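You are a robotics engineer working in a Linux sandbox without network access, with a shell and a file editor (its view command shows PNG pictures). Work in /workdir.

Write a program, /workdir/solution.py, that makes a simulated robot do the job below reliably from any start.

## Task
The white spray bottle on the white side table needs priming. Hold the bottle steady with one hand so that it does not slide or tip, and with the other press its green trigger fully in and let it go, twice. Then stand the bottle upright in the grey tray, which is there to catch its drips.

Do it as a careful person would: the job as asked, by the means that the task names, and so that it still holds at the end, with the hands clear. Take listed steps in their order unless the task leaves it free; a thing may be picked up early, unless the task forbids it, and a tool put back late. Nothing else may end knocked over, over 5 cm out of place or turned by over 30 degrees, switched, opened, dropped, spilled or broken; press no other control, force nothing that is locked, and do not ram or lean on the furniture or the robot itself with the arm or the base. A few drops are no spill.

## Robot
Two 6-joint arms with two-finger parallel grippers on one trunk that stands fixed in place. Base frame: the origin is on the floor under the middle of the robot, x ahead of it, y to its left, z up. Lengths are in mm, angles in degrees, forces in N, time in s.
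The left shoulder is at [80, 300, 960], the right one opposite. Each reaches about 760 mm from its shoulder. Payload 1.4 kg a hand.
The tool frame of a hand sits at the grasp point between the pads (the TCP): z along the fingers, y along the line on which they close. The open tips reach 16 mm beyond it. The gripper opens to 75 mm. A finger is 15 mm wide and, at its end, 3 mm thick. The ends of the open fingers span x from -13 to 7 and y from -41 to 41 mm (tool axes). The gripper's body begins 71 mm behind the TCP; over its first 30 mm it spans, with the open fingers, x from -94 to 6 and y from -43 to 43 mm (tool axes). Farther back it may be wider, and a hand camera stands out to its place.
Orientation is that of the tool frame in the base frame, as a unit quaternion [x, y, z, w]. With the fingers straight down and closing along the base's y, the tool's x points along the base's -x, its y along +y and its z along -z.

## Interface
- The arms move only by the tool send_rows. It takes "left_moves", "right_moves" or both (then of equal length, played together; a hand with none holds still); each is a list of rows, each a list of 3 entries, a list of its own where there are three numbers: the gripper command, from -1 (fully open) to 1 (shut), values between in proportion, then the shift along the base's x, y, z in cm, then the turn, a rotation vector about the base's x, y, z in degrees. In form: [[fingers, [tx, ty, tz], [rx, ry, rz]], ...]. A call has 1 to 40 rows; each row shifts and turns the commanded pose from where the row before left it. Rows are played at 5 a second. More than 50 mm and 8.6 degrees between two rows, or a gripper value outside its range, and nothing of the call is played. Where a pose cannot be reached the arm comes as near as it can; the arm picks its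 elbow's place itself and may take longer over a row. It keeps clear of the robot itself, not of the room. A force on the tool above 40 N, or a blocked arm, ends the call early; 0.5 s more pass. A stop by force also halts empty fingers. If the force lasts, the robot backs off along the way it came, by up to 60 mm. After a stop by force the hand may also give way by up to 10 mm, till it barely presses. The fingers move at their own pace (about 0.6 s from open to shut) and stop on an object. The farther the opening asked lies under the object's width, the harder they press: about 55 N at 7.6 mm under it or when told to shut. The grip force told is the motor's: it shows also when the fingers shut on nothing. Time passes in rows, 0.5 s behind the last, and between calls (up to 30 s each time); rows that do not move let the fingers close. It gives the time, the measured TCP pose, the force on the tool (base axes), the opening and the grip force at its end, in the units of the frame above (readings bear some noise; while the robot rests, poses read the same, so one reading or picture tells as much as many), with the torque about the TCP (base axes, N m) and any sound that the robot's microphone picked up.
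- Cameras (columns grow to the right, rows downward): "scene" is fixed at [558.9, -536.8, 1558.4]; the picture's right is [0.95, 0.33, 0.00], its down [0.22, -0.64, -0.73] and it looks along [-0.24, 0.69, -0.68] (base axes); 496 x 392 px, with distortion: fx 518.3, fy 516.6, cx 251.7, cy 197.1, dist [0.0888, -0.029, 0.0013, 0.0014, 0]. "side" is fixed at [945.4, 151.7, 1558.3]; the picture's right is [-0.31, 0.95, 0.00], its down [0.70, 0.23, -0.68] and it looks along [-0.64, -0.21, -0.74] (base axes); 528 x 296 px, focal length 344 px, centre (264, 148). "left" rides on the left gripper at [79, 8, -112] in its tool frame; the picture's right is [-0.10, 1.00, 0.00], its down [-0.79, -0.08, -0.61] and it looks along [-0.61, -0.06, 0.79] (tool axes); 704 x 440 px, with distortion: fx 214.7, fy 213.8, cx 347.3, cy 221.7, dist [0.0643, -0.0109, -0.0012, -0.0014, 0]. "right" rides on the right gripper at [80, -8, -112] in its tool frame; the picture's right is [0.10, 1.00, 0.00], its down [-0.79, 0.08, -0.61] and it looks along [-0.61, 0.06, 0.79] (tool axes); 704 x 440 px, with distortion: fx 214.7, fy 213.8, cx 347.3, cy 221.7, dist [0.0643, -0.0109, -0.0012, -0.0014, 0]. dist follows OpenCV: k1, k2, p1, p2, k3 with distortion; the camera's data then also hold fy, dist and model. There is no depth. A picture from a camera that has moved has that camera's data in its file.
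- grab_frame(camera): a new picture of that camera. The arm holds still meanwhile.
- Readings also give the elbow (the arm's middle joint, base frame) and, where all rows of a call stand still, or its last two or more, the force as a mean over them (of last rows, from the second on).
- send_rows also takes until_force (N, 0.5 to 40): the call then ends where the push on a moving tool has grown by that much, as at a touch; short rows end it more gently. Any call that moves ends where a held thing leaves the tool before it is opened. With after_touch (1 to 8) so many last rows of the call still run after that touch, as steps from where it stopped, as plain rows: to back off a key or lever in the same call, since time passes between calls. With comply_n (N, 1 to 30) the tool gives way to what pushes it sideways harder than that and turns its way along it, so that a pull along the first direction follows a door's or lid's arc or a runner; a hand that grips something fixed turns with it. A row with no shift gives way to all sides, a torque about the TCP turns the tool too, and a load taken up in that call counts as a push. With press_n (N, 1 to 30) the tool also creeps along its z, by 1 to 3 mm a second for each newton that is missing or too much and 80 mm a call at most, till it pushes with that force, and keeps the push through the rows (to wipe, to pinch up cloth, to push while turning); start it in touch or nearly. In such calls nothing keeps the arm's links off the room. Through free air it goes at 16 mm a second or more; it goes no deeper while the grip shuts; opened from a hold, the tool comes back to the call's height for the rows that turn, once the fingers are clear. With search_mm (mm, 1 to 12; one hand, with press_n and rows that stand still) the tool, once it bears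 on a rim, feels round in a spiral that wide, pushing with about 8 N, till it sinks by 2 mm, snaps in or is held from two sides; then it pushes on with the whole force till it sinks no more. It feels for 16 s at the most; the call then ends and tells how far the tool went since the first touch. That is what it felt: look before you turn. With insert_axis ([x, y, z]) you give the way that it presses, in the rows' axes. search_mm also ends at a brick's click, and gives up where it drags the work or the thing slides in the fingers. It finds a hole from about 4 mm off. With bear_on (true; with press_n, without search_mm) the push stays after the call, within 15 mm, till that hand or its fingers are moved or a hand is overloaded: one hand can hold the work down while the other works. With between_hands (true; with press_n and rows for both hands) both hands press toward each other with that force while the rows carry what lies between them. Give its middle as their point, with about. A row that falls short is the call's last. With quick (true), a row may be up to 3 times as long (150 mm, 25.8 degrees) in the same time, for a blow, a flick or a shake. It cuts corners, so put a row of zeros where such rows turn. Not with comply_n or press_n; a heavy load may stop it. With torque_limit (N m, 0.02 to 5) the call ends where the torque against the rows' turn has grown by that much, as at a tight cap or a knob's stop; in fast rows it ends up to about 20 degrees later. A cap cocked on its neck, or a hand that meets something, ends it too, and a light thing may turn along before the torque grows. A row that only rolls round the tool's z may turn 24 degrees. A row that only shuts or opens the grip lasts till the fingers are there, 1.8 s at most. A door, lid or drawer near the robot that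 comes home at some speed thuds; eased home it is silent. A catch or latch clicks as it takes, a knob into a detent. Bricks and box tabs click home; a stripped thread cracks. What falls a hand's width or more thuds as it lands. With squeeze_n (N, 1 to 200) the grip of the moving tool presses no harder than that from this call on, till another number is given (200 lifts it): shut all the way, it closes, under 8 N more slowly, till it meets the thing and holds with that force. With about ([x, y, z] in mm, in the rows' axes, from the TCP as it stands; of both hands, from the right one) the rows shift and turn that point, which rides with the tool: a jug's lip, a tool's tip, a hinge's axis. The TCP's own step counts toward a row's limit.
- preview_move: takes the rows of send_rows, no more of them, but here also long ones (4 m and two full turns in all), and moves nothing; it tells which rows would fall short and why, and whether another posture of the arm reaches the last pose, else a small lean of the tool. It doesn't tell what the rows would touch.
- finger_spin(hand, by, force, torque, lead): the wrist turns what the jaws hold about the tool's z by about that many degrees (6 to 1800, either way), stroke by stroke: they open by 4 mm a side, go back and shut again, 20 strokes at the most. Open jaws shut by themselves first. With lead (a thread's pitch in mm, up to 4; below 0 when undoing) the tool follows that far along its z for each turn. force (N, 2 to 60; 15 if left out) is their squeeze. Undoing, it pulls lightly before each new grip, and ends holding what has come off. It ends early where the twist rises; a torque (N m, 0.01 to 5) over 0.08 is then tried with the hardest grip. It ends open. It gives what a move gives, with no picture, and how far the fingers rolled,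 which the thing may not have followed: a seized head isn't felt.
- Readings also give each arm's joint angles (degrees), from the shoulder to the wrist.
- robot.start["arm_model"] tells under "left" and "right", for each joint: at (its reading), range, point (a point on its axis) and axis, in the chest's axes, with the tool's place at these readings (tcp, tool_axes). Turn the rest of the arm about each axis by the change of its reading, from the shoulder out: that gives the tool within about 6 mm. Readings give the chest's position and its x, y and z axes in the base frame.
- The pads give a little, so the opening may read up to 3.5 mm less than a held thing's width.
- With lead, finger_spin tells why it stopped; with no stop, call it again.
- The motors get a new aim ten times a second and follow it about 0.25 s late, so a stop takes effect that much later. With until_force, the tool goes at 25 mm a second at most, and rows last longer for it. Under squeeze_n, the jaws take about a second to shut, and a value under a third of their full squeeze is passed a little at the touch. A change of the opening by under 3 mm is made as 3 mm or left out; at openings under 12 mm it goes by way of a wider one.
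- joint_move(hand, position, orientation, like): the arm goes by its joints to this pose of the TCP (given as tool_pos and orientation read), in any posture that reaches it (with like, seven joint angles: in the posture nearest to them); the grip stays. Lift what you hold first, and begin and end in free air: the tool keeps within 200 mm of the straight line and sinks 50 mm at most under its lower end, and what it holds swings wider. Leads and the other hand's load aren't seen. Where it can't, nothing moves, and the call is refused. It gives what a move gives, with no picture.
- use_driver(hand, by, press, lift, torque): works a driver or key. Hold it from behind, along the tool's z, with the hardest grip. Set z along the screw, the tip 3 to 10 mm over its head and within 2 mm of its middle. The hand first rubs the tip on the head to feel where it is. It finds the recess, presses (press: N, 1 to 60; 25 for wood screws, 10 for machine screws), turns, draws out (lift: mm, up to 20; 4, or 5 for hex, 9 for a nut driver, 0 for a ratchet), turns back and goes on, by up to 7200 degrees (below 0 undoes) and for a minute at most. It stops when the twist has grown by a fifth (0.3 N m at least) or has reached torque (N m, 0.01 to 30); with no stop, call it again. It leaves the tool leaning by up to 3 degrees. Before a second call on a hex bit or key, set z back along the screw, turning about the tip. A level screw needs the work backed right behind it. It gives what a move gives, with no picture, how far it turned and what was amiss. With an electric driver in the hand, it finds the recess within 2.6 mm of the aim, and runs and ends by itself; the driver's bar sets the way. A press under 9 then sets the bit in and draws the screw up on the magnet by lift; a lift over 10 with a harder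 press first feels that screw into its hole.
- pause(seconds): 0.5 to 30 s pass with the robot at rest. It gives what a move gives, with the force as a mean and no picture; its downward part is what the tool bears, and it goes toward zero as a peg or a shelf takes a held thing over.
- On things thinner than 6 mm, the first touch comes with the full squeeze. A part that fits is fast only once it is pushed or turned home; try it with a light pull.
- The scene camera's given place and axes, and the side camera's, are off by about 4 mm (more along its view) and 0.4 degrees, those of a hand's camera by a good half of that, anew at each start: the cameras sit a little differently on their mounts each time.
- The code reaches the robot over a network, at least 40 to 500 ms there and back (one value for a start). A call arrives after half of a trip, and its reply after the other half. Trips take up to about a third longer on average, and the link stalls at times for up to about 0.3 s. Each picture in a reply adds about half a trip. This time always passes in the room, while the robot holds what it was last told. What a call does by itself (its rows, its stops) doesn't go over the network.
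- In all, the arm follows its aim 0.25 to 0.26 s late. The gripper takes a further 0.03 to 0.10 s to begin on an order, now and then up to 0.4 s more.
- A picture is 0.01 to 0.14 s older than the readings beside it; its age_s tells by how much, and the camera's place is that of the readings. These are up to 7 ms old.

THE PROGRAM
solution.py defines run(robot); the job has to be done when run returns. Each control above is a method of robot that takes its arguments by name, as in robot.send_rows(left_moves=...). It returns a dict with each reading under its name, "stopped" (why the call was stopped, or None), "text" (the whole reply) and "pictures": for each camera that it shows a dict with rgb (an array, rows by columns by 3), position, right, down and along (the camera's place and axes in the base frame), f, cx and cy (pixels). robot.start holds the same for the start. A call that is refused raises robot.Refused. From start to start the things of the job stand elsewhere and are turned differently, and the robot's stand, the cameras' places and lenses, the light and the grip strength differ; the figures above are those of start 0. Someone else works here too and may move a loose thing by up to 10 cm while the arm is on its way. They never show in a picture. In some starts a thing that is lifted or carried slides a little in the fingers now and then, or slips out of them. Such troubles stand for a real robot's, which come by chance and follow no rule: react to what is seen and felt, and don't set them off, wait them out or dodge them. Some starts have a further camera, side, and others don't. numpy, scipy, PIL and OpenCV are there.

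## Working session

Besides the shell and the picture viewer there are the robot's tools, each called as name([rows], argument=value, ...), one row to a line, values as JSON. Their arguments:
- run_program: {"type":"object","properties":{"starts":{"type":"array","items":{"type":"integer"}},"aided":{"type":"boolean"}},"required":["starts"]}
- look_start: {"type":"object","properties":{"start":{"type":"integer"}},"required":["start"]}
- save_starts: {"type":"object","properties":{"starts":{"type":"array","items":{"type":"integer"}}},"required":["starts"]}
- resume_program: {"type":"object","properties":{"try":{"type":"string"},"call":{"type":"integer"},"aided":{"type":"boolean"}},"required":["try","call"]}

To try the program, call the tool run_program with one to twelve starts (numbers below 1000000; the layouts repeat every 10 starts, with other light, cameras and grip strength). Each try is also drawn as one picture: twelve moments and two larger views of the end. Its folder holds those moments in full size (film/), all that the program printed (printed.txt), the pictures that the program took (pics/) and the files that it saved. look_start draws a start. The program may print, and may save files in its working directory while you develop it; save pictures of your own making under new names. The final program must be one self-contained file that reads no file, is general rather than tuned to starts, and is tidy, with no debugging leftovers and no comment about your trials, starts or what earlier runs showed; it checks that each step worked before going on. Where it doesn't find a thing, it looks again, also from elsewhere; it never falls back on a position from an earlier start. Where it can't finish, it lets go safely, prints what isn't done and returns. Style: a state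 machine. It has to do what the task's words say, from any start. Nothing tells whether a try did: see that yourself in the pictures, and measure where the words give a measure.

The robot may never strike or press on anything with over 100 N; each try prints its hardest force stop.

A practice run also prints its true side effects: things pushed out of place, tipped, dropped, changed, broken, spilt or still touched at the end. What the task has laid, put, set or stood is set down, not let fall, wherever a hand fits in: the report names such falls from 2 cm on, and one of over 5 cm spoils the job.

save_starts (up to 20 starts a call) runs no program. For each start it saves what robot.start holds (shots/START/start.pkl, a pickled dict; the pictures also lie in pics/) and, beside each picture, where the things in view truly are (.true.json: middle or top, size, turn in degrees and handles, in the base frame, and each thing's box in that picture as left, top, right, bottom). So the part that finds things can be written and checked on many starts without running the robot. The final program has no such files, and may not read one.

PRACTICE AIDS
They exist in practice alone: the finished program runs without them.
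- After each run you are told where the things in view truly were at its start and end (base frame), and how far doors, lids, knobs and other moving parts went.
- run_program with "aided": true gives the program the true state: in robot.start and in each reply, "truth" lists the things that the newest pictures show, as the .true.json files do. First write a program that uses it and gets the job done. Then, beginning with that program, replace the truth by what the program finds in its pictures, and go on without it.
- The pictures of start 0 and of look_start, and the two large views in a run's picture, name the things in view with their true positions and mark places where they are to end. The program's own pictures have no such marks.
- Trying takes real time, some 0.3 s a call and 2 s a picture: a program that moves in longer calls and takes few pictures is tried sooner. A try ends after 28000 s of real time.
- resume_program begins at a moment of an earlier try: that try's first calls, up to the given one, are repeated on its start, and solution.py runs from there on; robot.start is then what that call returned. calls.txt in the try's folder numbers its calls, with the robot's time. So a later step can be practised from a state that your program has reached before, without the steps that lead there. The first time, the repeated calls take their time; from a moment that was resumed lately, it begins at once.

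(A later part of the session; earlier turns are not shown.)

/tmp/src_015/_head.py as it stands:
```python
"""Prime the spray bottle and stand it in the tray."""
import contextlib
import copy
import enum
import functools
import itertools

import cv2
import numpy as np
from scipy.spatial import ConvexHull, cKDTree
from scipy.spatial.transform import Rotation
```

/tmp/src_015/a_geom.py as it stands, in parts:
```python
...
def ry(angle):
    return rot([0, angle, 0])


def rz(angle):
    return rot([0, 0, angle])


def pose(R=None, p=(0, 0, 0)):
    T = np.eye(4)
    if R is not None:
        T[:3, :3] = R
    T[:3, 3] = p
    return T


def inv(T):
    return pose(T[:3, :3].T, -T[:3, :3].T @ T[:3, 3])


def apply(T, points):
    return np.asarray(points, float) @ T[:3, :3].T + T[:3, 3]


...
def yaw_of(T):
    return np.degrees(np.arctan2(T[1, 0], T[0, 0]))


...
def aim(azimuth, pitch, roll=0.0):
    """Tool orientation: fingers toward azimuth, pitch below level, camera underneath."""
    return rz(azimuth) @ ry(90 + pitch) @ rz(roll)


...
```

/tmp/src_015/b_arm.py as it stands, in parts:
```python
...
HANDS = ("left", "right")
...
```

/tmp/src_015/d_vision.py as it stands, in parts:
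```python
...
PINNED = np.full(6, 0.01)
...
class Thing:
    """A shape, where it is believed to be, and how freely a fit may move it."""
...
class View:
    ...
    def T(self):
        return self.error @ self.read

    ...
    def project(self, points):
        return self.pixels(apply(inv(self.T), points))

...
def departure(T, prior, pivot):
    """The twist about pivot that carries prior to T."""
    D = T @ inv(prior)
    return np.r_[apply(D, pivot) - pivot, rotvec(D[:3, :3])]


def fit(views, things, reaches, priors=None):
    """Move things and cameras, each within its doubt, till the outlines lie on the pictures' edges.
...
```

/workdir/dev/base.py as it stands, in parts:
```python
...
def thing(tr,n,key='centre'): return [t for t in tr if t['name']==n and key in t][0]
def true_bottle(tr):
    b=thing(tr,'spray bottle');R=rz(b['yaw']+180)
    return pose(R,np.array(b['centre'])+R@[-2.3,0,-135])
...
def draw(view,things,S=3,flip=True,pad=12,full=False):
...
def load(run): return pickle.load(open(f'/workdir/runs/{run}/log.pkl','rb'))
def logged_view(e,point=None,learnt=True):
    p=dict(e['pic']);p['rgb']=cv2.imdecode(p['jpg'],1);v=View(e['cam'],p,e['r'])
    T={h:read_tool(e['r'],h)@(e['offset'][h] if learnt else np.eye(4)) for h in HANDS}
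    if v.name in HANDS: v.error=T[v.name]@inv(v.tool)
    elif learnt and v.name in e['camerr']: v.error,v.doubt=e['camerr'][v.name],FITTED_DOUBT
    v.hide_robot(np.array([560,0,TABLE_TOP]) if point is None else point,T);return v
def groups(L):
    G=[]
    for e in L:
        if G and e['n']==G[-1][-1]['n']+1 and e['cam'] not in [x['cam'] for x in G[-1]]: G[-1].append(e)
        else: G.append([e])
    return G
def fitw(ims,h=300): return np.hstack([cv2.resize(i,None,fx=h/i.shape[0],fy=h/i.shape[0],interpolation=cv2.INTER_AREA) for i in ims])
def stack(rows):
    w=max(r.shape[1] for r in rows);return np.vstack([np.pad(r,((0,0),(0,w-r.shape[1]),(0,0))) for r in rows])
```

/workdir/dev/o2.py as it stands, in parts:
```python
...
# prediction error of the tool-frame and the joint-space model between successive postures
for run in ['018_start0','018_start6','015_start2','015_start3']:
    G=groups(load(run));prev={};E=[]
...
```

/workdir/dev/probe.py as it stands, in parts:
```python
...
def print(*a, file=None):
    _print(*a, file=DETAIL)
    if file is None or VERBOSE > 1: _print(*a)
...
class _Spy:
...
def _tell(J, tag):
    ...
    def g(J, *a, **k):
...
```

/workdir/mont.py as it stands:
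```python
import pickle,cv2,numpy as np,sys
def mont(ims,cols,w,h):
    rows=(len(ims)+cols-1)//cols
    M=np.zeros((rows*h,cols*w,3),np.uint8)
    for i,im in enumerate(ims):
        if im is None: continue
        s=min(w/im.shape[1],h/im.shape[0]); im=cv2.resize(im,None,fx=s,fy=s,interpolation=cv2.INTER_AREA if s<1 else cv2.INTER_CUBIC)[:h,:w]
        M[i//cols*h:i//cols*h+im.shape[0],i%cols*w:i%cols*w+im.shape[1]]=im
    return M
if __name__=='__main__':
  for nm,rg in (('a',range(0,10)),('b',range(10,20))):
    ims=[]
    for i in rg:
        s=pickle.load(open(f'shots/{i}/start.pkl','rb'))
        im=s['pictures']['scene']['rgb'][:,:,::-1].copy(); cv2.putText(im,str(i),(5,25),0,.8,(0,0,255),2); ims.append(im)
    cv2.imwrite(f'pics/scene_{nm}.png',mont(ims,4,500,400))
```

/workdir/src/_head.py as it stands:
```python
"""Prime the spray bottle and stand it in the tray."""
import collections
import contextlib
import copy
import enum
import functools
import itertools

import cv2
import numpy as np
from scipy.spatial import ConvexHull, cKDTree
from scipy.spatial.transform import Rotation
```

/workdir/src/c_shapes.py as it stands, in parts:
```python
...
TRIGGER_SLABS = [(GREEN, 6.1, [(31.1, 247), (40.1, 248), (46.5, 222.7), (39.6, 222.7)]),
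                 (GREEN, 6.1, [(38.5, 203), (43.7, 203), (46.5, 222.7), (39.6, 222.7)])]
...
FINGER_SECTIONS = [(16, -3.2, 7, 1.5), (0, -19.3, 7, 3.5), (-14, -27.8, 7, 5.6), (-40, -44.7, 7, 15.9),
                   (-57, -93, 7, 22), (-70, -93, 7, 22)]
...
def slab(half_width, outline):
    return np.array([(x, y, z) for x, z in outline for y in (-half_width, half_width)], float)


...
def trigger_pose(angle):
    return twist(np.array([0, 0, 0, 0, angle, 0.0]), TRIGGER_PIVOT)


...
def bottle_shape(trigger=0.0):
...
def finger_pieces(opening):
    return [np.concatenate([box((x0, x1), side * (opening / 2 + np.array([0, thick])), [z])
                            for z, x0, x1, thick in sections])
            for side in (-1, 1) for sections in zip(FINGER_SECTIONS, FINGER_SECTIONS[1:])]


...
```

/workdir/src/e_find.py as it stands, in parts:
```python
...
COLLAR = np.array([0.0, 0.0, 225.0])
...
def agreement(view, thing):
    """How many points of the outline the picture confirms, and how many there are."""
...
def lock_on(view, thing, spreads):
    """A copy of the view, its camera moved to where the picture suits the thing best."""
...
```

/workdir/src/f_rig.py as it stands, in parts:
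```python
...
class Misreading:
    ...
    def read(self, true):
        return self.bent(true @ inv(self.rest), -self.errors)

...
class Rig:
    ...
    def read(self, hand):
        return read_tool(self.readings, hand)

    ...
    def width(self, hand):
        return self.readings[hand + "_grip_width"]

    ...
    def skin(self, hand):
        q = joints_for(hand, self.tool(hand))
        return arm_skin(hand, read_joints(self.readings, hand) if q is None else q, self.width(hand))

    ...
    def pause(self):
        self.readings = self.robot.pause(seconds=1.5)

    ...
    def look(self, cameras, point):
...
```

```bash
cd /workdir; cat > dev/t7.py <<'E'
"""t7.py run n n n ... : hand pictures with the locked outline"""
exec(open('/workdir/dev/base.py').read())
ims=[]
for a in sys.argv[1:]:
    if '_' in a: L={e['n']:e for e in load(a)};continue
    e=L[int(a)];b=Thing(bottle_shape(),e['B'])
    v=logged_view(e,apply(b.T,COLLAR));c,l=lock_on(v,b,[0,40]);print(e['n'],e['state'],e['cam'],agreement(v,b),c,departure(l.error,v.error,v.pivot))
    ims.append(draw(l,[b],S=1,full=True)[20:,110:-110] if e['cam'] in HANDS else cv2.resize(draw(l,[b],S=3),(484,420)))
while len(ims)%4 and len(ims)>4: ims.append(ims[0]*0)
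cv2.imwrite('pics/t7.png',stack([np.hstack(ims[i:i+4]) for i in range(0,len(ims),4)]))
E
python - <<'E'
exec(open('/workdir/dev/base.py').read())
for r in ('019_start1','019_start7','019_start8'):
    print(r,' '.join(f"{g[0]['state'][:4]}:{g[0]['n']}{g[0]['cam'][0]}" for g in groups(load(r)) if g[0]['n']<170 or 380<g[0]['n']<430))
E
```

```text
019_start1 surv:5s hold:11r hold:18r hold:21r hold:24r reac:29l reac:34l reac:38l reac:42l pres:48l surv:61s hold:66l hold:73l hold:78l hold:81l reac:88r reac:93r reac:95r reac:99r surv:114s hold:119l hold:124l hold:127l hold:130l surv:137s hold:143l hold:148l surv:156s hold:162l hold:168l pick:381r pick:388r pick:391r pick:393r surv:400s pick:406r pick:411r pick:414r pick:418r surv:426s
019_start7 surv:5s hold:11r hold:16r hold:21r hold:24r reac:29l reac:34l reac:39l reac:44l pres:50l surv:63s hold:69l hold:75l hold:78l hold:80l surv:87s hold:93l hold:98l surv:106s hold:112l hold:119l hold:124l hold:129l surv:142s hold:148l hold:155l surv:163s hold:168l
019_start8 surv:5s hold:10l hold:16l hold:21l hold:24l reac:31r reac:38r reac:41r reac:44r pres:49r let_:51r let_:52r pres:54r let_:56r let_:57r surv:68s pick:73l pick:78l pick:82l pick:87l take:101s carr:107l carr:109l take:113l lowe:124s surv:134s pick:140r pick:145r pick:150r surv:158s pick:164r take:386s take:394s take:405s carr:412r take:416r carr:420r take:424r carr:428r
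```

```bash
cd /workdir; python dev/t7.py 019_start1 38 42 48 393 019_start7 44 50 80 98 155 168 019_start8 145 150
```

```text
38 reach_trigger left [143.8 168. ] [151.5 168.2] [-0.3  0.8  0.   0.2 -0.1  0.8]
42 reach_trigger left [106.  169.2] [125.8 176.8] [ 0.6  1.  -0.5 -1.3  0.3 -1.4]
48 press left [ 9.2 69.2] [55.2 85.8] [-5.   7.9 -2.2  0.8 -1.2  1.7]
393 pick right [ 17.2 122.8] [ 65. 119.] [-1.9  2.4 -3.5 -0.7 -3.3  1.8]
44 reach_trigger left [ 59.2 179.5] [118.5 187.2] [ 1.3  3.6 -0.1 -0.6  0.1 -0.1]
50 press left [ 5.  78.5] [11.8 79.8] [-2.   0.4 -0.7 -1.1  0.9  0.3]
80 hold left [ 28.  117.5] [ 58.2 127. ] [ 1.2 -0.2 14.  -0.4 -3.9 -1. ]
98 hold left [ 15.2 125. ] [ 59.5 120.2] [-5.9  6.7 -2.3 -0.1  0.4 -0.5]
155 hold left [ 25.5 158. ] [ 87.2 163.2] [ 4.7  0.9 -2.1 -0.4 -2.8  0.5]
168 hold left [ 43.  133.5] [ 87.8 122.5] [-12.2   3.3 -10.8   0.4   1.9  -0.2]
145 pick right [20.  95.8] [ 71. 115.] [-18.1  -3.3   4.5  -1.2   4.9   0.2]
150 pick right [  6.5 114.5] [ 57.2 117.5] [-15.1  -6.5  -8.1   0.2  -0.1  -0.6]
```

View /workdir/pics/t7.png

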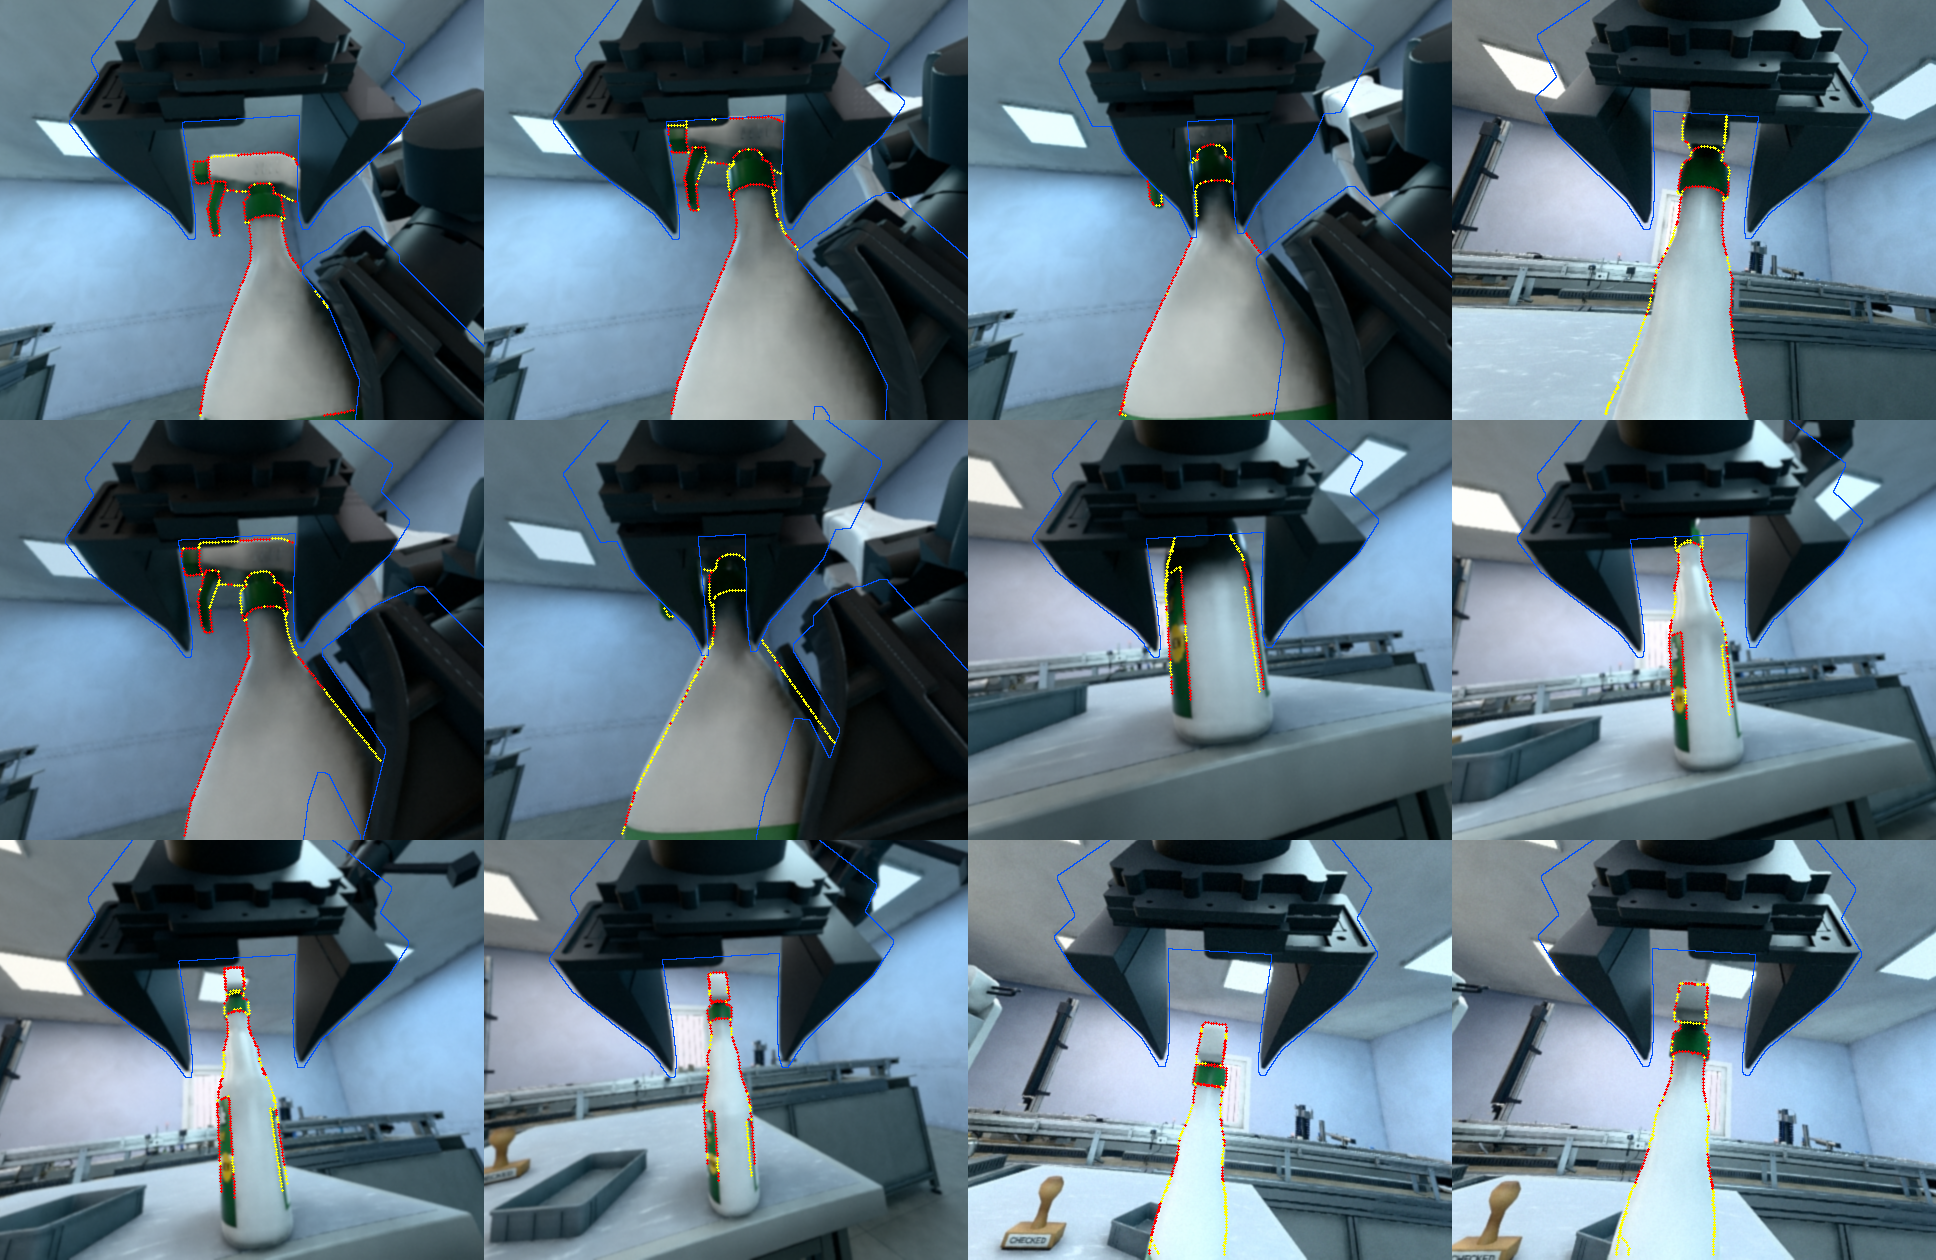

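```bash
cd /workdir; cat > dev/x2.py <<'E'
def experiment(J,rig):
    rig.pause(); _tell(J,'now'); print(rig.readings['left_wrist_force'],rig.readings['right_wrist_force'])
    rig.look(['scene','side','left','right'],J.bottle.T[:3,3])
E
python dev/resume.py 019_start1 46 dev/x2.py next && python -c "import solution"
```

```text
(no output)
```

resume_program(try="019_start1", call=46, aided=true)

```text
start 1: the program ran to its end; ended at 80 s after 5 calls; force stops 0; side effects: spray is still touched; picture: runs/020_start1/film.png
truly, at the start (base frame, mm): spray bottle middle [396.0, -133.0, 955.0], turned 163.0 degrees; spray bottle trigger middle [432.0, -143.0, 1045.0], turned to -0.0 degrees (shut 0.0, open 20.0); housing tray top [436.0, 220.0, 823.0], turned -90.0 degrees; housing tray middle [436.0, 220.0, 834.0], turned -90.0 degrees; rubber stamp middle [586.0, 240.0, 859.0], turned -90.0 degrees; workpiece pallet middle [532.0, 590.0, 823.0], turned -90.0 degrees
truly, at the end (base frame, mm): spray bottle middle [394.0, -136.0, 955.0], turned 165.0 degrees; spray bottle trigger middle [429.0, -146.0, 1046.0], turned to -0.0 degrees (shut 0.0, open 20.0); housing tray top [436.0, 220.0, 823.0], turned -90.0 degrees; housing tray middle [436.0, 220.0, 834.0], turned -90.0 degrees; rubber stamp middle [586.0, 240.0, 859.0], turned -90.0 degrees
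truly, parts that move: spray bottle trigger turns from 0 (shut) to 20 (open) degrees: -0 at the start, -0 to -0 on the way, -0 at the end
#1 79s now B [ 394.3 -135.   819.7] -14 t0.1 | true [ 391.8 -135.4  820. ] -15 t1
[6.2, -0.3, -2.2] [0.1, 0.9, -0.4]
```

```bash
cd /workdir; python - <<'E'
exec(open('/workdir/dev/base.py').read())
L=load('020_start1');ims=[]
B=true_bottle(L[0]['truth'])
for e in L:
    v=logged_view(e);im=cv2.imdecode(e['pic']['jpg'],1)[...,::-1];im=(255*(im/255.)**0.6).astype(np.uint8)
    if e['cam'] in HANDS: im=cv2.resize(im[::-1,::-1],None,fx=1.4,fy=1.4,interpolation=cv2.INTER_CUBIC)
    else:
        c=v.project(apply(B,[0,0,170])).astype(int);r=90 if e['cam']=='scene' else 55
        im=cv2.resize(im[max(c[1]-r,0):c[1]+r,max(c[0]-r,0):c[0]+r],(700,700),interpolation=cv2.INTER_CUBIC)
    ims.append(im)
cv2.imwrite('pics/x.png',stack([np.hstack(ims[:2]),np.hstack(ims[2:])]))
E
```

```text
(no output)
```

View /workdir/pics/x.png

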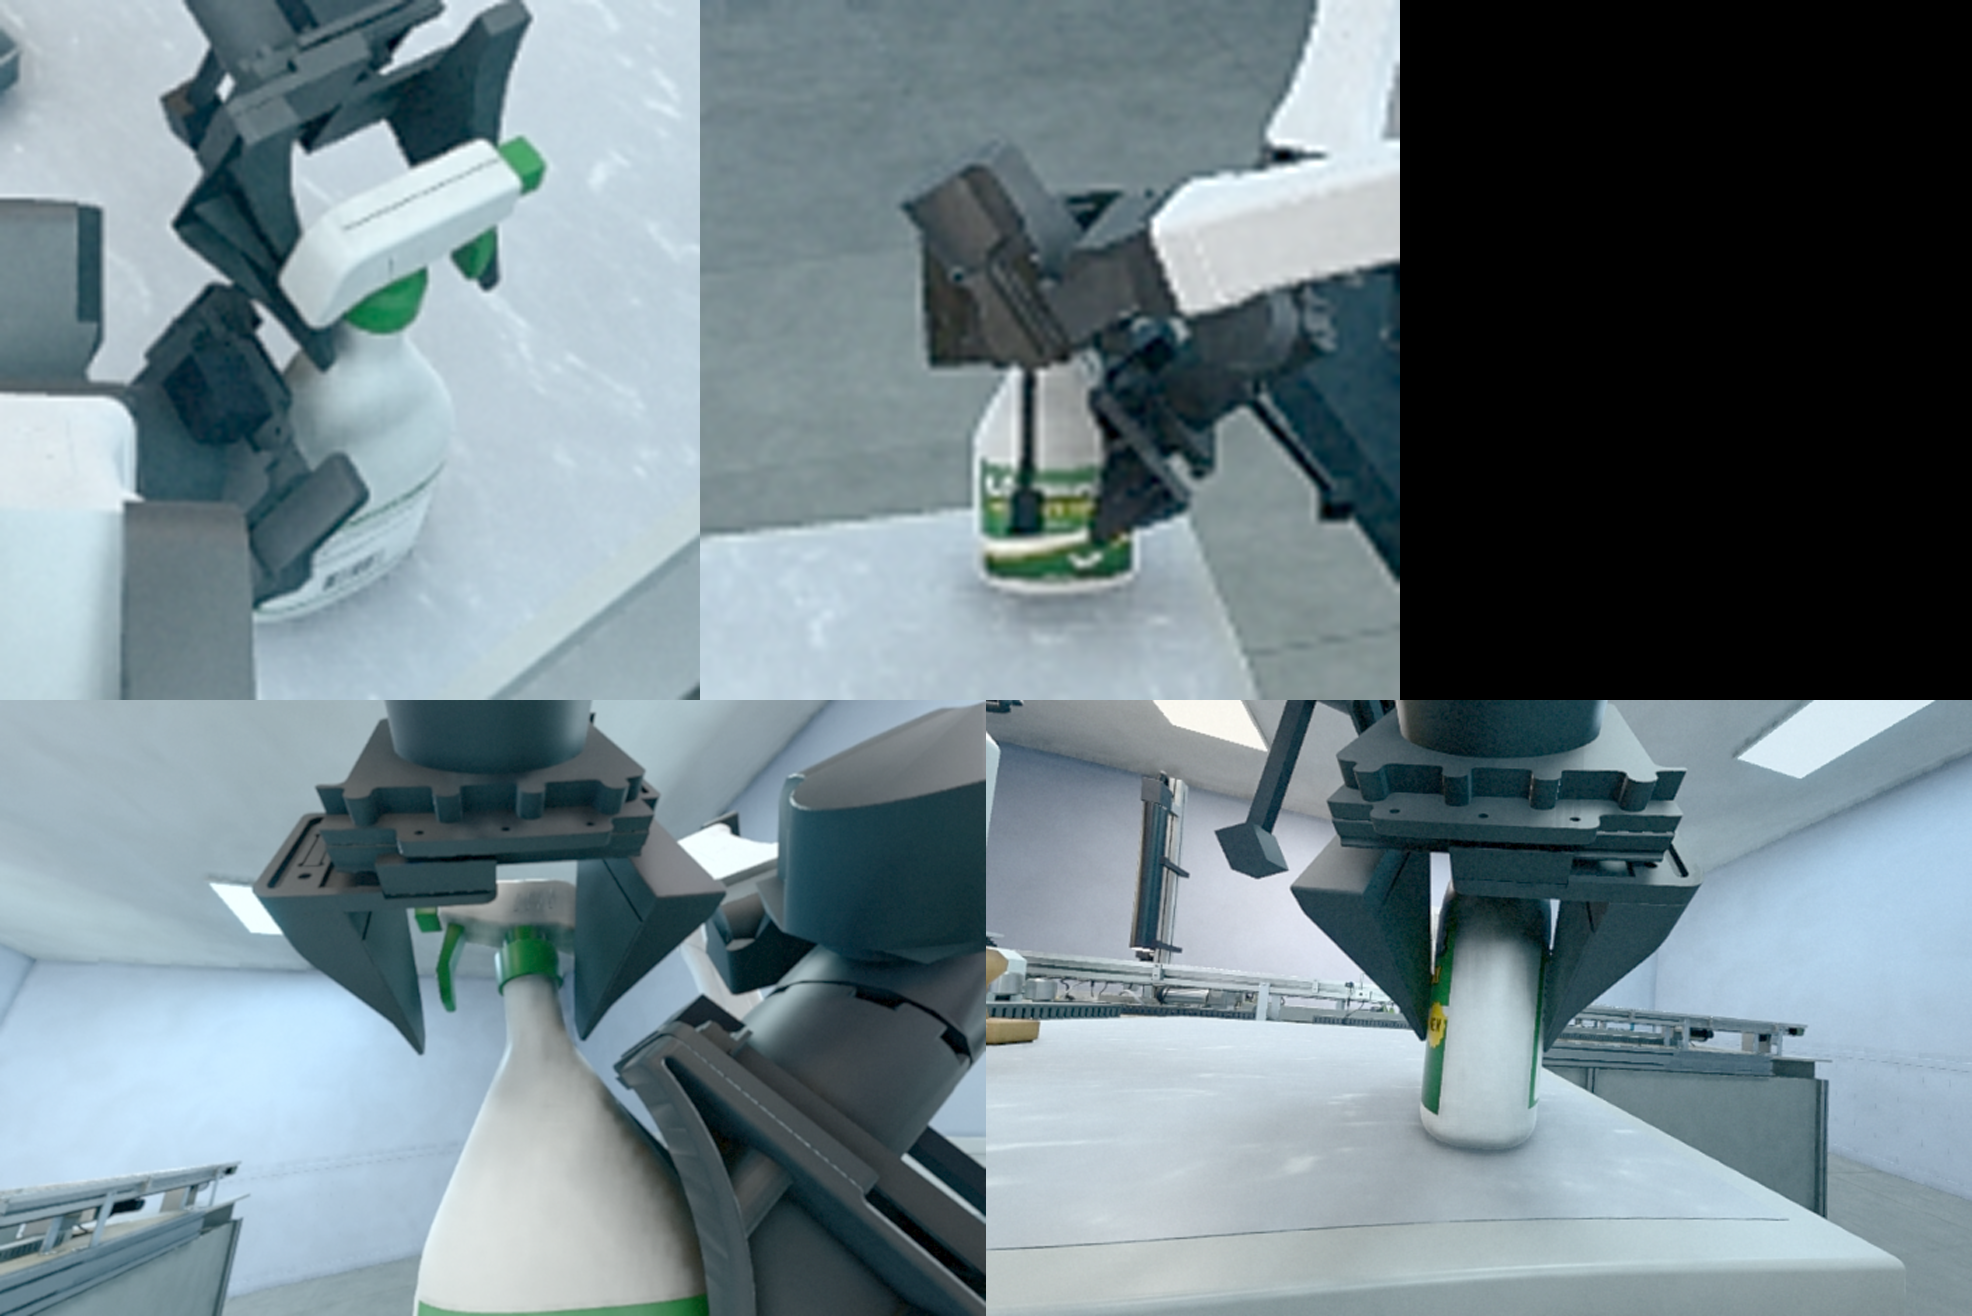

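```bash
cd /workdir; cat > dev/c1.py <<'E'
exec(open('/workdir/dev/base.py').read())
from scipy.optimize import linprog
def sdist(P,pieces):
    # signed distance (lower bound) of points to the union of convex pieces
    return np.min([ (P@ConvexHull(c).equations[:,:3].T+ConvexHull(c).equations[:,3]).max(1) for c in pieces],0)
head=skin([c for c,_ in bottle_shape().pieces[-5:-3]],1.0)
def rep(run,n):
    e={e['n']:e for e in load(run)}[n];b=Thing(bottle_shape(),e['B']);v=logged_view(e,apply(b.T,COLLAR));c,l=lock_on(v,b,[0,20])
    l.doubt=np.array([20,20,20,5,5,5.]);fit([l],[Thing(b.shape,b.T,PINNED)],(3,2.5,2.5));T=inv(b.T)@l.error@l.tool;w=e['r'][e['cam']+'_grip_width']
    F=finger_pieces(w);P=apply(inv(T),head);H=[np.concatenate(F[:5]),np.concatenate(F[5:])]
    d1,d2=sdist(P,F),sdist(P,H);tb=thing(e['truth'],'spray bottle')
    print(run,n,e['state'],T[:3,3],'az',round(yaw_of(T@pose(ry(-90)))),'p',round(np.degrees(np.arcsin(-T[2,2]))),'w',w,'visual',round(d1.min(),1),head[d1.argmin()],P[d1.argmin()],'hull',round(d2.min(),1),c,tb['centre'],tb['tilt'],e['r'][e['cam']+'_wrist_force'])
rep('020_start1',4)
for run in ['019_start1','019_start7','019_start4','019_start8','019_start5','019_start9','018_start0','018_start6','015_start2']:
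    G=groups(load(run));S=[g[0] for g,h in zip(G,G[1:]) if g[0]['state']=='reach_trigger' and h[0]['state']!='reach_trigger']+[g[0] for g in G if g[0]['state']=='let_go'][:1]
    for e in S: rep(run,e['n'])
E
python dev/c1.py
```

```text
020_start1 4 x [ 16.2   8.4 190. ] az -89 p 15 w 74.9 visual 6.3 [-33.2  11.3 228. ] [-35.2 -49.7 -13.7] hull -1.6 [132.2 184. ] [394.0, -136.0, 955.0] 1 [6.2, -0.3, -2.2]
019_start1 42 reach_trigger [ 16.2   8.3 195.4] az -92 p 13 w 74.9 visual 6.0 [-31.5   7.7 229.1] [-33.2 -47.7  -5.5] hull -0.4 [123.8 177. ] [395.0, -135.0, 955.0] 0 [-0.4, 4.0, -0.1]
019_start1 99 reach_trigger [ 15.3  -7.7 194.5] az 89 p 14 w 74.9 visual 4.6 [-32.3 -11.3 228.6] [-32.1  47.5 -12.4] hull -2.8 [134.2 171.5] [397.0, -137.0, 955.0] 0 [-3.7, -1.1, -1.3]
019_start1 187 reach_trigger [ 15.5 -11.5 196.5] az 89 p 18 w 74.9 visual 4.6 [-31.3 -11.3 229.2] [-31.1  46.7 -10.4] hull -2.3 [134.8 180. ] [402.0, -131.0, 955.0] 1 [-1.0, -4.0, 2.7]
019_start1 243 reach_trigger [ 13.7  -7.  193.7] az 90 p 14 w 74.9 visual 4.5 [-32.7 -11.3 228.3] [-32.1  46.7 -12.4] hull -3.0 [134.  178.5] [406.0, -128.0, 955.0] 0 [-2.0, -1.4, -0.1]
019_start1 291 reach_trigger [ 15.4   7.2 194.1] az -91 p 13 w 74.6 visual 6.1 [-32.1  11.3 228.7] [-32.9 -47.7 -10.6] hull -1.3 [116.  167.2] [411.0, -124.0, 955.0] 0 [-6.4, 4.3, -3.3]
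019_start1 350 reach_trigger [ 14.5   2.5 194.2] az -92 p 6 w 74.6 visual 6.0 [-33.2  11.3 228. ] [-32.8 -47.9 -10.8] hull -1.1 [119.  180.5] [411.0, -129.0, 955.0] 0 [-3.3, 3.1, -1.8]
019_start1 354 let_go [ 18.7   4.4 195.3] az -90 p 7 w 74.9 visual 6.2 [-28.8  11.3 230.7] [-33.2 -48.4 -11. ] hull -0.9 [125.2 178.5] [410.0, -130.0, 956.0] 1 [-2.1, 1.4, 0.7]
019_start7 44 reach_trigger [ 16.   10.6 197.3] az -90 p 13 w 75.1 visual 5.4 [-31.    8.4 229.4] [-31.9 -46.9  -5.4] hull -0.6 [118.5 187.2] [359.0, -115.0, 955.0] 1 [-3.0, 6.8, 0.1]
019_start4 41 reach_trigger [ 16.6  -5.2 194.6] az 102 p 20 w 75.0 visual 6.5 [-32.1  -9.1 228.7] [-34.4  48.3  -5.8] hull 0.8 [124.5 162.8] [419.0, -94.0, 955.0] 0 [-1.4, -1.4, 1.4]
019_start4 47 let_go [ 17.   -4.2 194.2] az 100 p 20 w 75.0 visual 6.4 [-31.3 -11.3 229.2] [-33.   49.  -10.6] hull -1.6 [128.2 167.2] [418.0, -94.0, 955.0] 0 [6.4, 0.3, 0.0]
019_start8 44 reach_trigger [ 13.3  -5.1 195.4] az 102 p 19 w 74.9 visual 5.6 [-33.7  -9.1 227.7] [-32.2  47.   -4.9] hull 0.1 [134.  170.8] [415.0, -44.0, 955.0] 0 [-1.0, -0.9, 1.4]
019_start8 51 let_go [ 17.1  -5.7 195.8] az 100 p 20 w 74.9 visual 6.0 [-30.4  -7.7 229.7] [-33.4  47.6  -6. ] hull -1.3 [139.2 172.5] [414.0, -45.0, 955.0] 0 [2.1, -0.2, 0.1]
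019_start5 38 reach_trigger [ 13.    0.2 196.1] az 91 p 0 w 74.9 visual 4.9 [-33.7 -11.3 227.7] [-31.7  46.8 -11. ] hull -2.1 [133. 185.] [446.0, -98.0, 955.0] 0 [-0.2, 0.3, -0.4]
019_start5 42 let_go [ 18.1   1.3 196.8] az 90 p 0 w 74.9 visual 5.3 [-29.4 -11.3 230.4] [-33.2  47.8 -12.5] hull -2.0 [131.8 186.8] [446.0, -97.0, 955.0] 0 [-0.3, -0.3, -0.5]
019_start9 42 reach_trigger [ 14.2   0.4 193.7] az 93 p 0 w 75.2 visual 6.8 [-33.7  -9.1 227.7] [-35.   47.6  -6.8] hull 1.0 [140.5 195. ] [477.0, -36.0, 955.0] 0 [-3.2, 5.0, -1.5]
019_start9 53 let_go [ 18.5  -2.2 194.9] az 90 p 1 w 74.8 visual 6.8 [-29.9  -8.4 230.1] [-35.   48.5  -6.3] hull 1.0 [119.8 183. ] [479.0, -41.0, 955.0] 0 [2.1, 0.6, -5.1]
018_start0 39 reach_trigger [ 15.4   1.4 198.8] az -90 p 0 w 74.9 visual 4.4 [-31.5  11.3 229.1] [-30.3 -46.9 -10. ] hull -2.0 [158.8 200. ] [419.0, -117.0, 955.0] 0 [-4.3, 6.8, 1.1]
018_start0 48 let_go [ 14.2  -2.1 194.8] az -91 p 0 w 74.6 visual 5.1 [-33.2  11.3 228. ] [-33.1 -47.6 -12.9] hull -2.3 [151.8 189. ] [418.0, -116.0, 955.0] 0 [0.7, -0.9, -1.5]
018_start6 36 reach_trigger [ 13.2  -0.3 195. ] az 91 p 0 w 74.9 visual 5.6 [-33.9  -6.6 227.9] [-32.8  47.3  -5.6] hull -1.0 [138.5 188.8] [419.0, -94.0, 955.0] 0 [-2.5, 4.0, -0.3]
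018_start6 41 let_go [ 19.8   1.2 195.4] az 91 p 0 w 74.9 visual 6.8 [-28.3  -6.2 231.1] [-35.7  48.2  -6.6] hull -0.2 [120.5 185.2] [420.0, -93.0, 955.0] 0 [-1.3, 0.4, 1.2]
015_start2 38 reach_trigger [ 15.4   0.7 195. ] az -101 p 13 w 75.0 visual 5.9 [-31.5   7.7 229.1] [-33.6 -47.5  -5.9] hull -0.7 [140.5 176. ] [542.0, -108.0, 955.0] 0 [-5.5, 2.4, -1.6]
015_start2 46 let_go [ 14.5   2.6 196.3] az -100 p 14 w 75.0 visual 5.4 [-32.1   8.4 228.7] [-32.2 -46.8  -5.2] hull -0.5 [129.8 176.5] [542.0, -108.0, 955.0] 0 [-2.1, 1.0, 0.2]
```

```bash
cd /workdir; cat > dev/g3.py <<'E'
exec(open('/workdir/dev/base.py').read())
from scipy.optimize import minimize
def eqs(c): return ConvexHull(c).equations
F=finger_pieces(75);HULL=[eqs(np.concatenate(F[:5])),eqs(np.concatenate(F[5:]))]
S=skin([c for c,_ in bottle_shape().pieces],1.5);S=S[S[:,2]>140]
HS=skin([np.concatenate(F[:5]),np.concatenate(F[5:])],2.0);HS=HS[HS[:,2]>-45];tree=cKDTree(S)
face_v=np.array([(x,z) for z,x0,x1,_ in FINGER_SECTIONS[:3] for x in (x0,x1)]);face_h=np.array([(x,z) for z,x0,x1,_ in FINGER_SECTIONS for x in (x0,x1)])
def overlap(face,P):
    D=(face[:,None]-P[None,:,[0,2]][0][None]).reshape(-1,2) if False else (face[:,None,:]-P[None,:,:][:,:,[0,2]]).reshape(-1,2)
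    return -eqs(D)[:,2].max()
trig=lambda a:apply(trigger_pose(a),slab(*TRIGGER_SLABS[1][1:]))
def metrics(T):
    I=inv(T);P=apply(I,S);P=P[P[:,2]>-45]
    sd=np.min([(P@E[:,:3].T+E[:,3]).max(1) for E in HULL],0);B=apply(T,P)
    horn=sd[(B[:,0]<-12)&(B[:,2]>227)].min();nozzle=sd[(B[:,0]>12)&(B[:,2]>240)].min();sh=sd[B[:,2]<186].min()
    lat=37.5-abs(P[(B[:,2]>186)&(B[:,2]<227)&(P[:,0]<9)][:,1]).max()
    ev=min(overlap(face_v,apply(I,trig(a))) for a in (0,20));eh=min(overlap(face_h,apply(I,trig(a))) for a in (0,20))
    rear=overlap(face_v,apply(I,np.array([[0,0,188],[0.1,0.1,228.],[.1,-.1,200]])))
    return np.array([horn+1.5,nozzle+1.5,sh,lat,ev,eh,rear])
def G(az,p,x,z,short,roll=0): return pose(aim(az,p,roll),np.array([x,0,z])-short*rz(az)[:,0])
if __name__=='__main__':
  print('horn nozzle shoulder lateral | engage visual, hull, rear')
  for az,p,z,s in [(90,0,196,0),(90,14,196,5.6),(100,20,196,6)]: print('old',az,p,metrics(G(az,p,14.5,z,s)))
  for az in (80,90,100,110,120):
    for p in (-8,0,10,20):
      for useroll in (0,1):
        def f(x):
            m=metrics(G(az,p,*x[:3],x[3]*useroll));v=np.array([m[0],m[1],m[2],m[3]+1,(m[4]+m[5])/2-3,m[6]-1]);return np.log(np.exp(-v/1.0).sum())
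        r=minimize(f,[14.5,190,0,0],method='Nelder-Mead',options=dict(maxfev=150,initial_simplex=np.array([14.5,190,0,0])+np.r_[np.zeros((1,4)),np.diag([2,4,3,5])]))
        print(az,p,r.x*[1,1,1,useroll],round(-r.fun,1),metrics(G(az,p,*r.x[:3],r.x[3]*useroll)))
E
python dev/g3.py
```

```text
horn nozzle shoulder lateral | engage visual, hull, rear
old 90 0 [-0.3 11.3  7.9  5.5 13.  14.8 14.1]
old 90 14 [-3.2  9.8  7.5  5.5 10.4 11.9 10.8]
old 100 20 [ 0.7 -2.   6.8  4.9 12.8 14.4  7.7]
80 -8 [ 17.5 200.6  11.7  -0. ] 2.4 [ 3.2 22.   8.3  4.1  6.1  6.4  8.2]
80 -8 [ 16.4 198.5   9.1  -8.1] 3.6 [ 5.2 19.9  4.8  3.8  8.1  8.5 10.9]
80 0 [ 20.7 202.1  13.3  -0. ] 0.9 [ 1.7 19.8  9.8  0.9  5.6  5.6  6.3]
80 0 [ 16.7 198.3  11.1 -10.6] 2.6 [ 4.1 16.7  3.9  3.1  7.   7.1  7.9]
80 10 [ 21.8 203.4  16.5  -0. ] -1.1 [-0.4 16.8  7.3 -0.2  2.9  3.   3.7]
80 10 [ 15.8 204.5  13.3 -19.5] 0.8 [2.1 6.6 2.2 0.9 6.5 6.5 4.9]
80 20 [  7.8 227.9  13.1  -0. ] -3.0 [-2.7  1.7 24.5 -1.6  2.4  2.4  4.3]
80 20 [ 16.2 202.4  15.  -19.9] -0.5 [ 0.8  2.4  1.2 -0.   6.1  6.1  2.1]
90 -8 [ 15.1 198.2   7.4   0. ] 5.4 [ 6.3 18.9  7.9  6.1  9.  10.   9.5]
90 -8 [ 15.6 197.    5.9  -1.5] 5.4 [ 6.7 18.4  6.8  6.   9.2 10.4 11. ]
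90 0 [ 15.1 195.8   7.7  -0. ] 4.2 [ 4.9 16.7  7.5  6.1  7.4  8.6  8.4]
90 0 [ 15.7 195.1   6.6  -3.7] 4.5 [ 5.9 15.2  5.9  4.9  8.3  9.7  9.5]
90 10 [ 16.9 195.5  10.3  -0. ] 2.4 [ 3.1 12.2  5.5  4.4  5.9  7.1  6.1]
90 10 [ 16.1 196.7   9.9  -6.6] 3.2 [4.4 8.8 4.6 4.  7.9 9.  6.1]
90 20 [ 18.7 194.8  13.1  -0. ] 0.3 [ 1.1 12.   3.3  2.6  3.8  5.2  3.1]
90 20 [ 15.4 193.1  11.6  -7.1] 1.2 [2.3 4.1 2.8 2.5 5.7 7.1 3.9]
100 -8 [ 15.6 197.    1.2  -0. ] 6.4 [ 8.8 13.7  7.5  6.  13.1 14.8 13. ]
100 -8 [ 14.1 193.4  -0.8   2.7] 6.5 [ 8.5 14.8  8.8  5.9 10.8 13.3 15. ]
100 0 [ 15.6 194.4   2.5  -0. ] 6.1 [ 8.2 12.8  7.1  6.  11.6 13.4 10.9]
100 0 [ 14.2 193.6   3.    2.6] 6.3 [ 7.7 14.1  8.9  5.9 10.5 12.4 10.6]
100 10 [ 15.5 193.    5.3  -0. ] 5.2 [ 6.6  8.8  6.3  5.9 10.2 12.1  8.3]
100 10 [ 14.7 191.4   5.4   1.4] 5.3 [ 6.5 10.2  6.7  5.9  9.2 11.1  8.4]
100 20 [ 19.4 194.8   7.8  -0. ] 1.6 [ 3.7  2.6  3.2  2.2  9.9 11.4  5. ]
100 20 [ 13.3 190.8   9.5   3. ] 2.6 [4.  4.1 6.6 5.6 7.2 9.1 4.6]
110 -8 [ 15.7 197.8  -2.2  -0. ] 6.9 [ 8.9 12.5  8.   6.5 12.9 18.9 13.7]
110 -8 [ 13.1 193.   -0.9   4.5] 7.3 [ 9.9 15.7 10.6  6.5 11.3 14.6 13.2]
110 0 [ 15.7 193.3   0.3  -0. ] 6.6 [ 9.3  9.2  7.5  6.5 12.2 15.8 10.5]
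110 0 [ 12.2 192.9   1.1   5.9] 7.1 [ 8.7 11.6 11.2  6.5 11.9 15.  10.8]
110 10 [ 14.3 189.4   5.7  -0. ] 3.8 [10.5  4.7  6.2  5.2  9.4 11.9  5.7]
110 10 [  9.2 189.1   4.   10.7] 6.0 [ 7.5  7.7 13.1  6.   9.3 13.2  9.5]
110 20 [ 20.3 195.    3.9  -0. ] 1.8 [ 4.6  2.6  3.3  2.3 14.3 16.   5.3]
110 20 [ 11.9 190.1   7.    9.2] 3.6 [ 4.7  5.5  9.7  4.4 10.1 13.   5.7]
120 -8 [ 15.7 195.5  -2.1   0. ] 7.8 [12.8 10.   8.9  7.8  9.  18.2 11.1]
120 -8 [ 12.7 195.4  -1.2   4.9] 8.3 [11.  11.5 12.3  7.8  8.2 17.9 11.6]
120 0 [ 14.2 188.3   0.6   0. ] 5.9 [15.8  7.4  7.5  6.5  7.7 14.1  8.3]
120 0 [ 10.7 192.1   0.6   7.9] 7.3 [ 9.6  9.3 13.6  7.6  6.  17.  10.2]
120 10 [ 19.6 192.1  -0.4  -0. ] 3.4 [10.1  4.2  4.6  4.4  7.6 17.7  7. ]
120 10 [  8.1 191.9   2.7  13.5] 6.6 [ 7.9  8.4 15.5  6.7  4.9 18.1 10. ]
120 20 [ 20.7 195.4  -3.1  -0. ] 2.8 [ 4.9  3.5  4.5  3.5  5.1 23.3  9. ]
120 20 [ 10.7 190.3   4.8  11. ] 4.5 [ 5.7  6.3 11.8  5.3  6.  17.6  6.6]
```

```bash
cd /workdir; python - <<'E'
exec(open('/workdir/dev/base.py').read())
ims=[]
for run,n in [('019_start7',80),('019_start7',98),('019_start7',168),('019_start1',124),('019_start5',None),('019_start4',16)]:
    L=load(run);e=[e for e in L if e['n']==n][0] if n else [e for e in L if e['state']=='reach_trigger'][0]
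    b=Thing(bottle_shape(),e['B']);v=logged_view(e,apply(b.T,COLLAR));c,l=lock_on(v,b,[0,40]);print(run,e['n'],c)
    l.image=255*(l.image/255)**1;im=draw(l,[b],S=3,pad=25);ims.append(im)
cv2.imwrite('pics/x.png',fitw(ims,900))
E
```

```text
019_start7 80 [ 58.2 127. ]
019_start7 98 [ 59.5 120.2]
019_start7 168 [ 87.8 122.5]
019_start1 124 [66.  99.8]
019_start5 24 [ 93.8 104.2]Traceback (most recent call last):
  File "<stdin>", line 4, in <module>
IndexError: list index out of range
```

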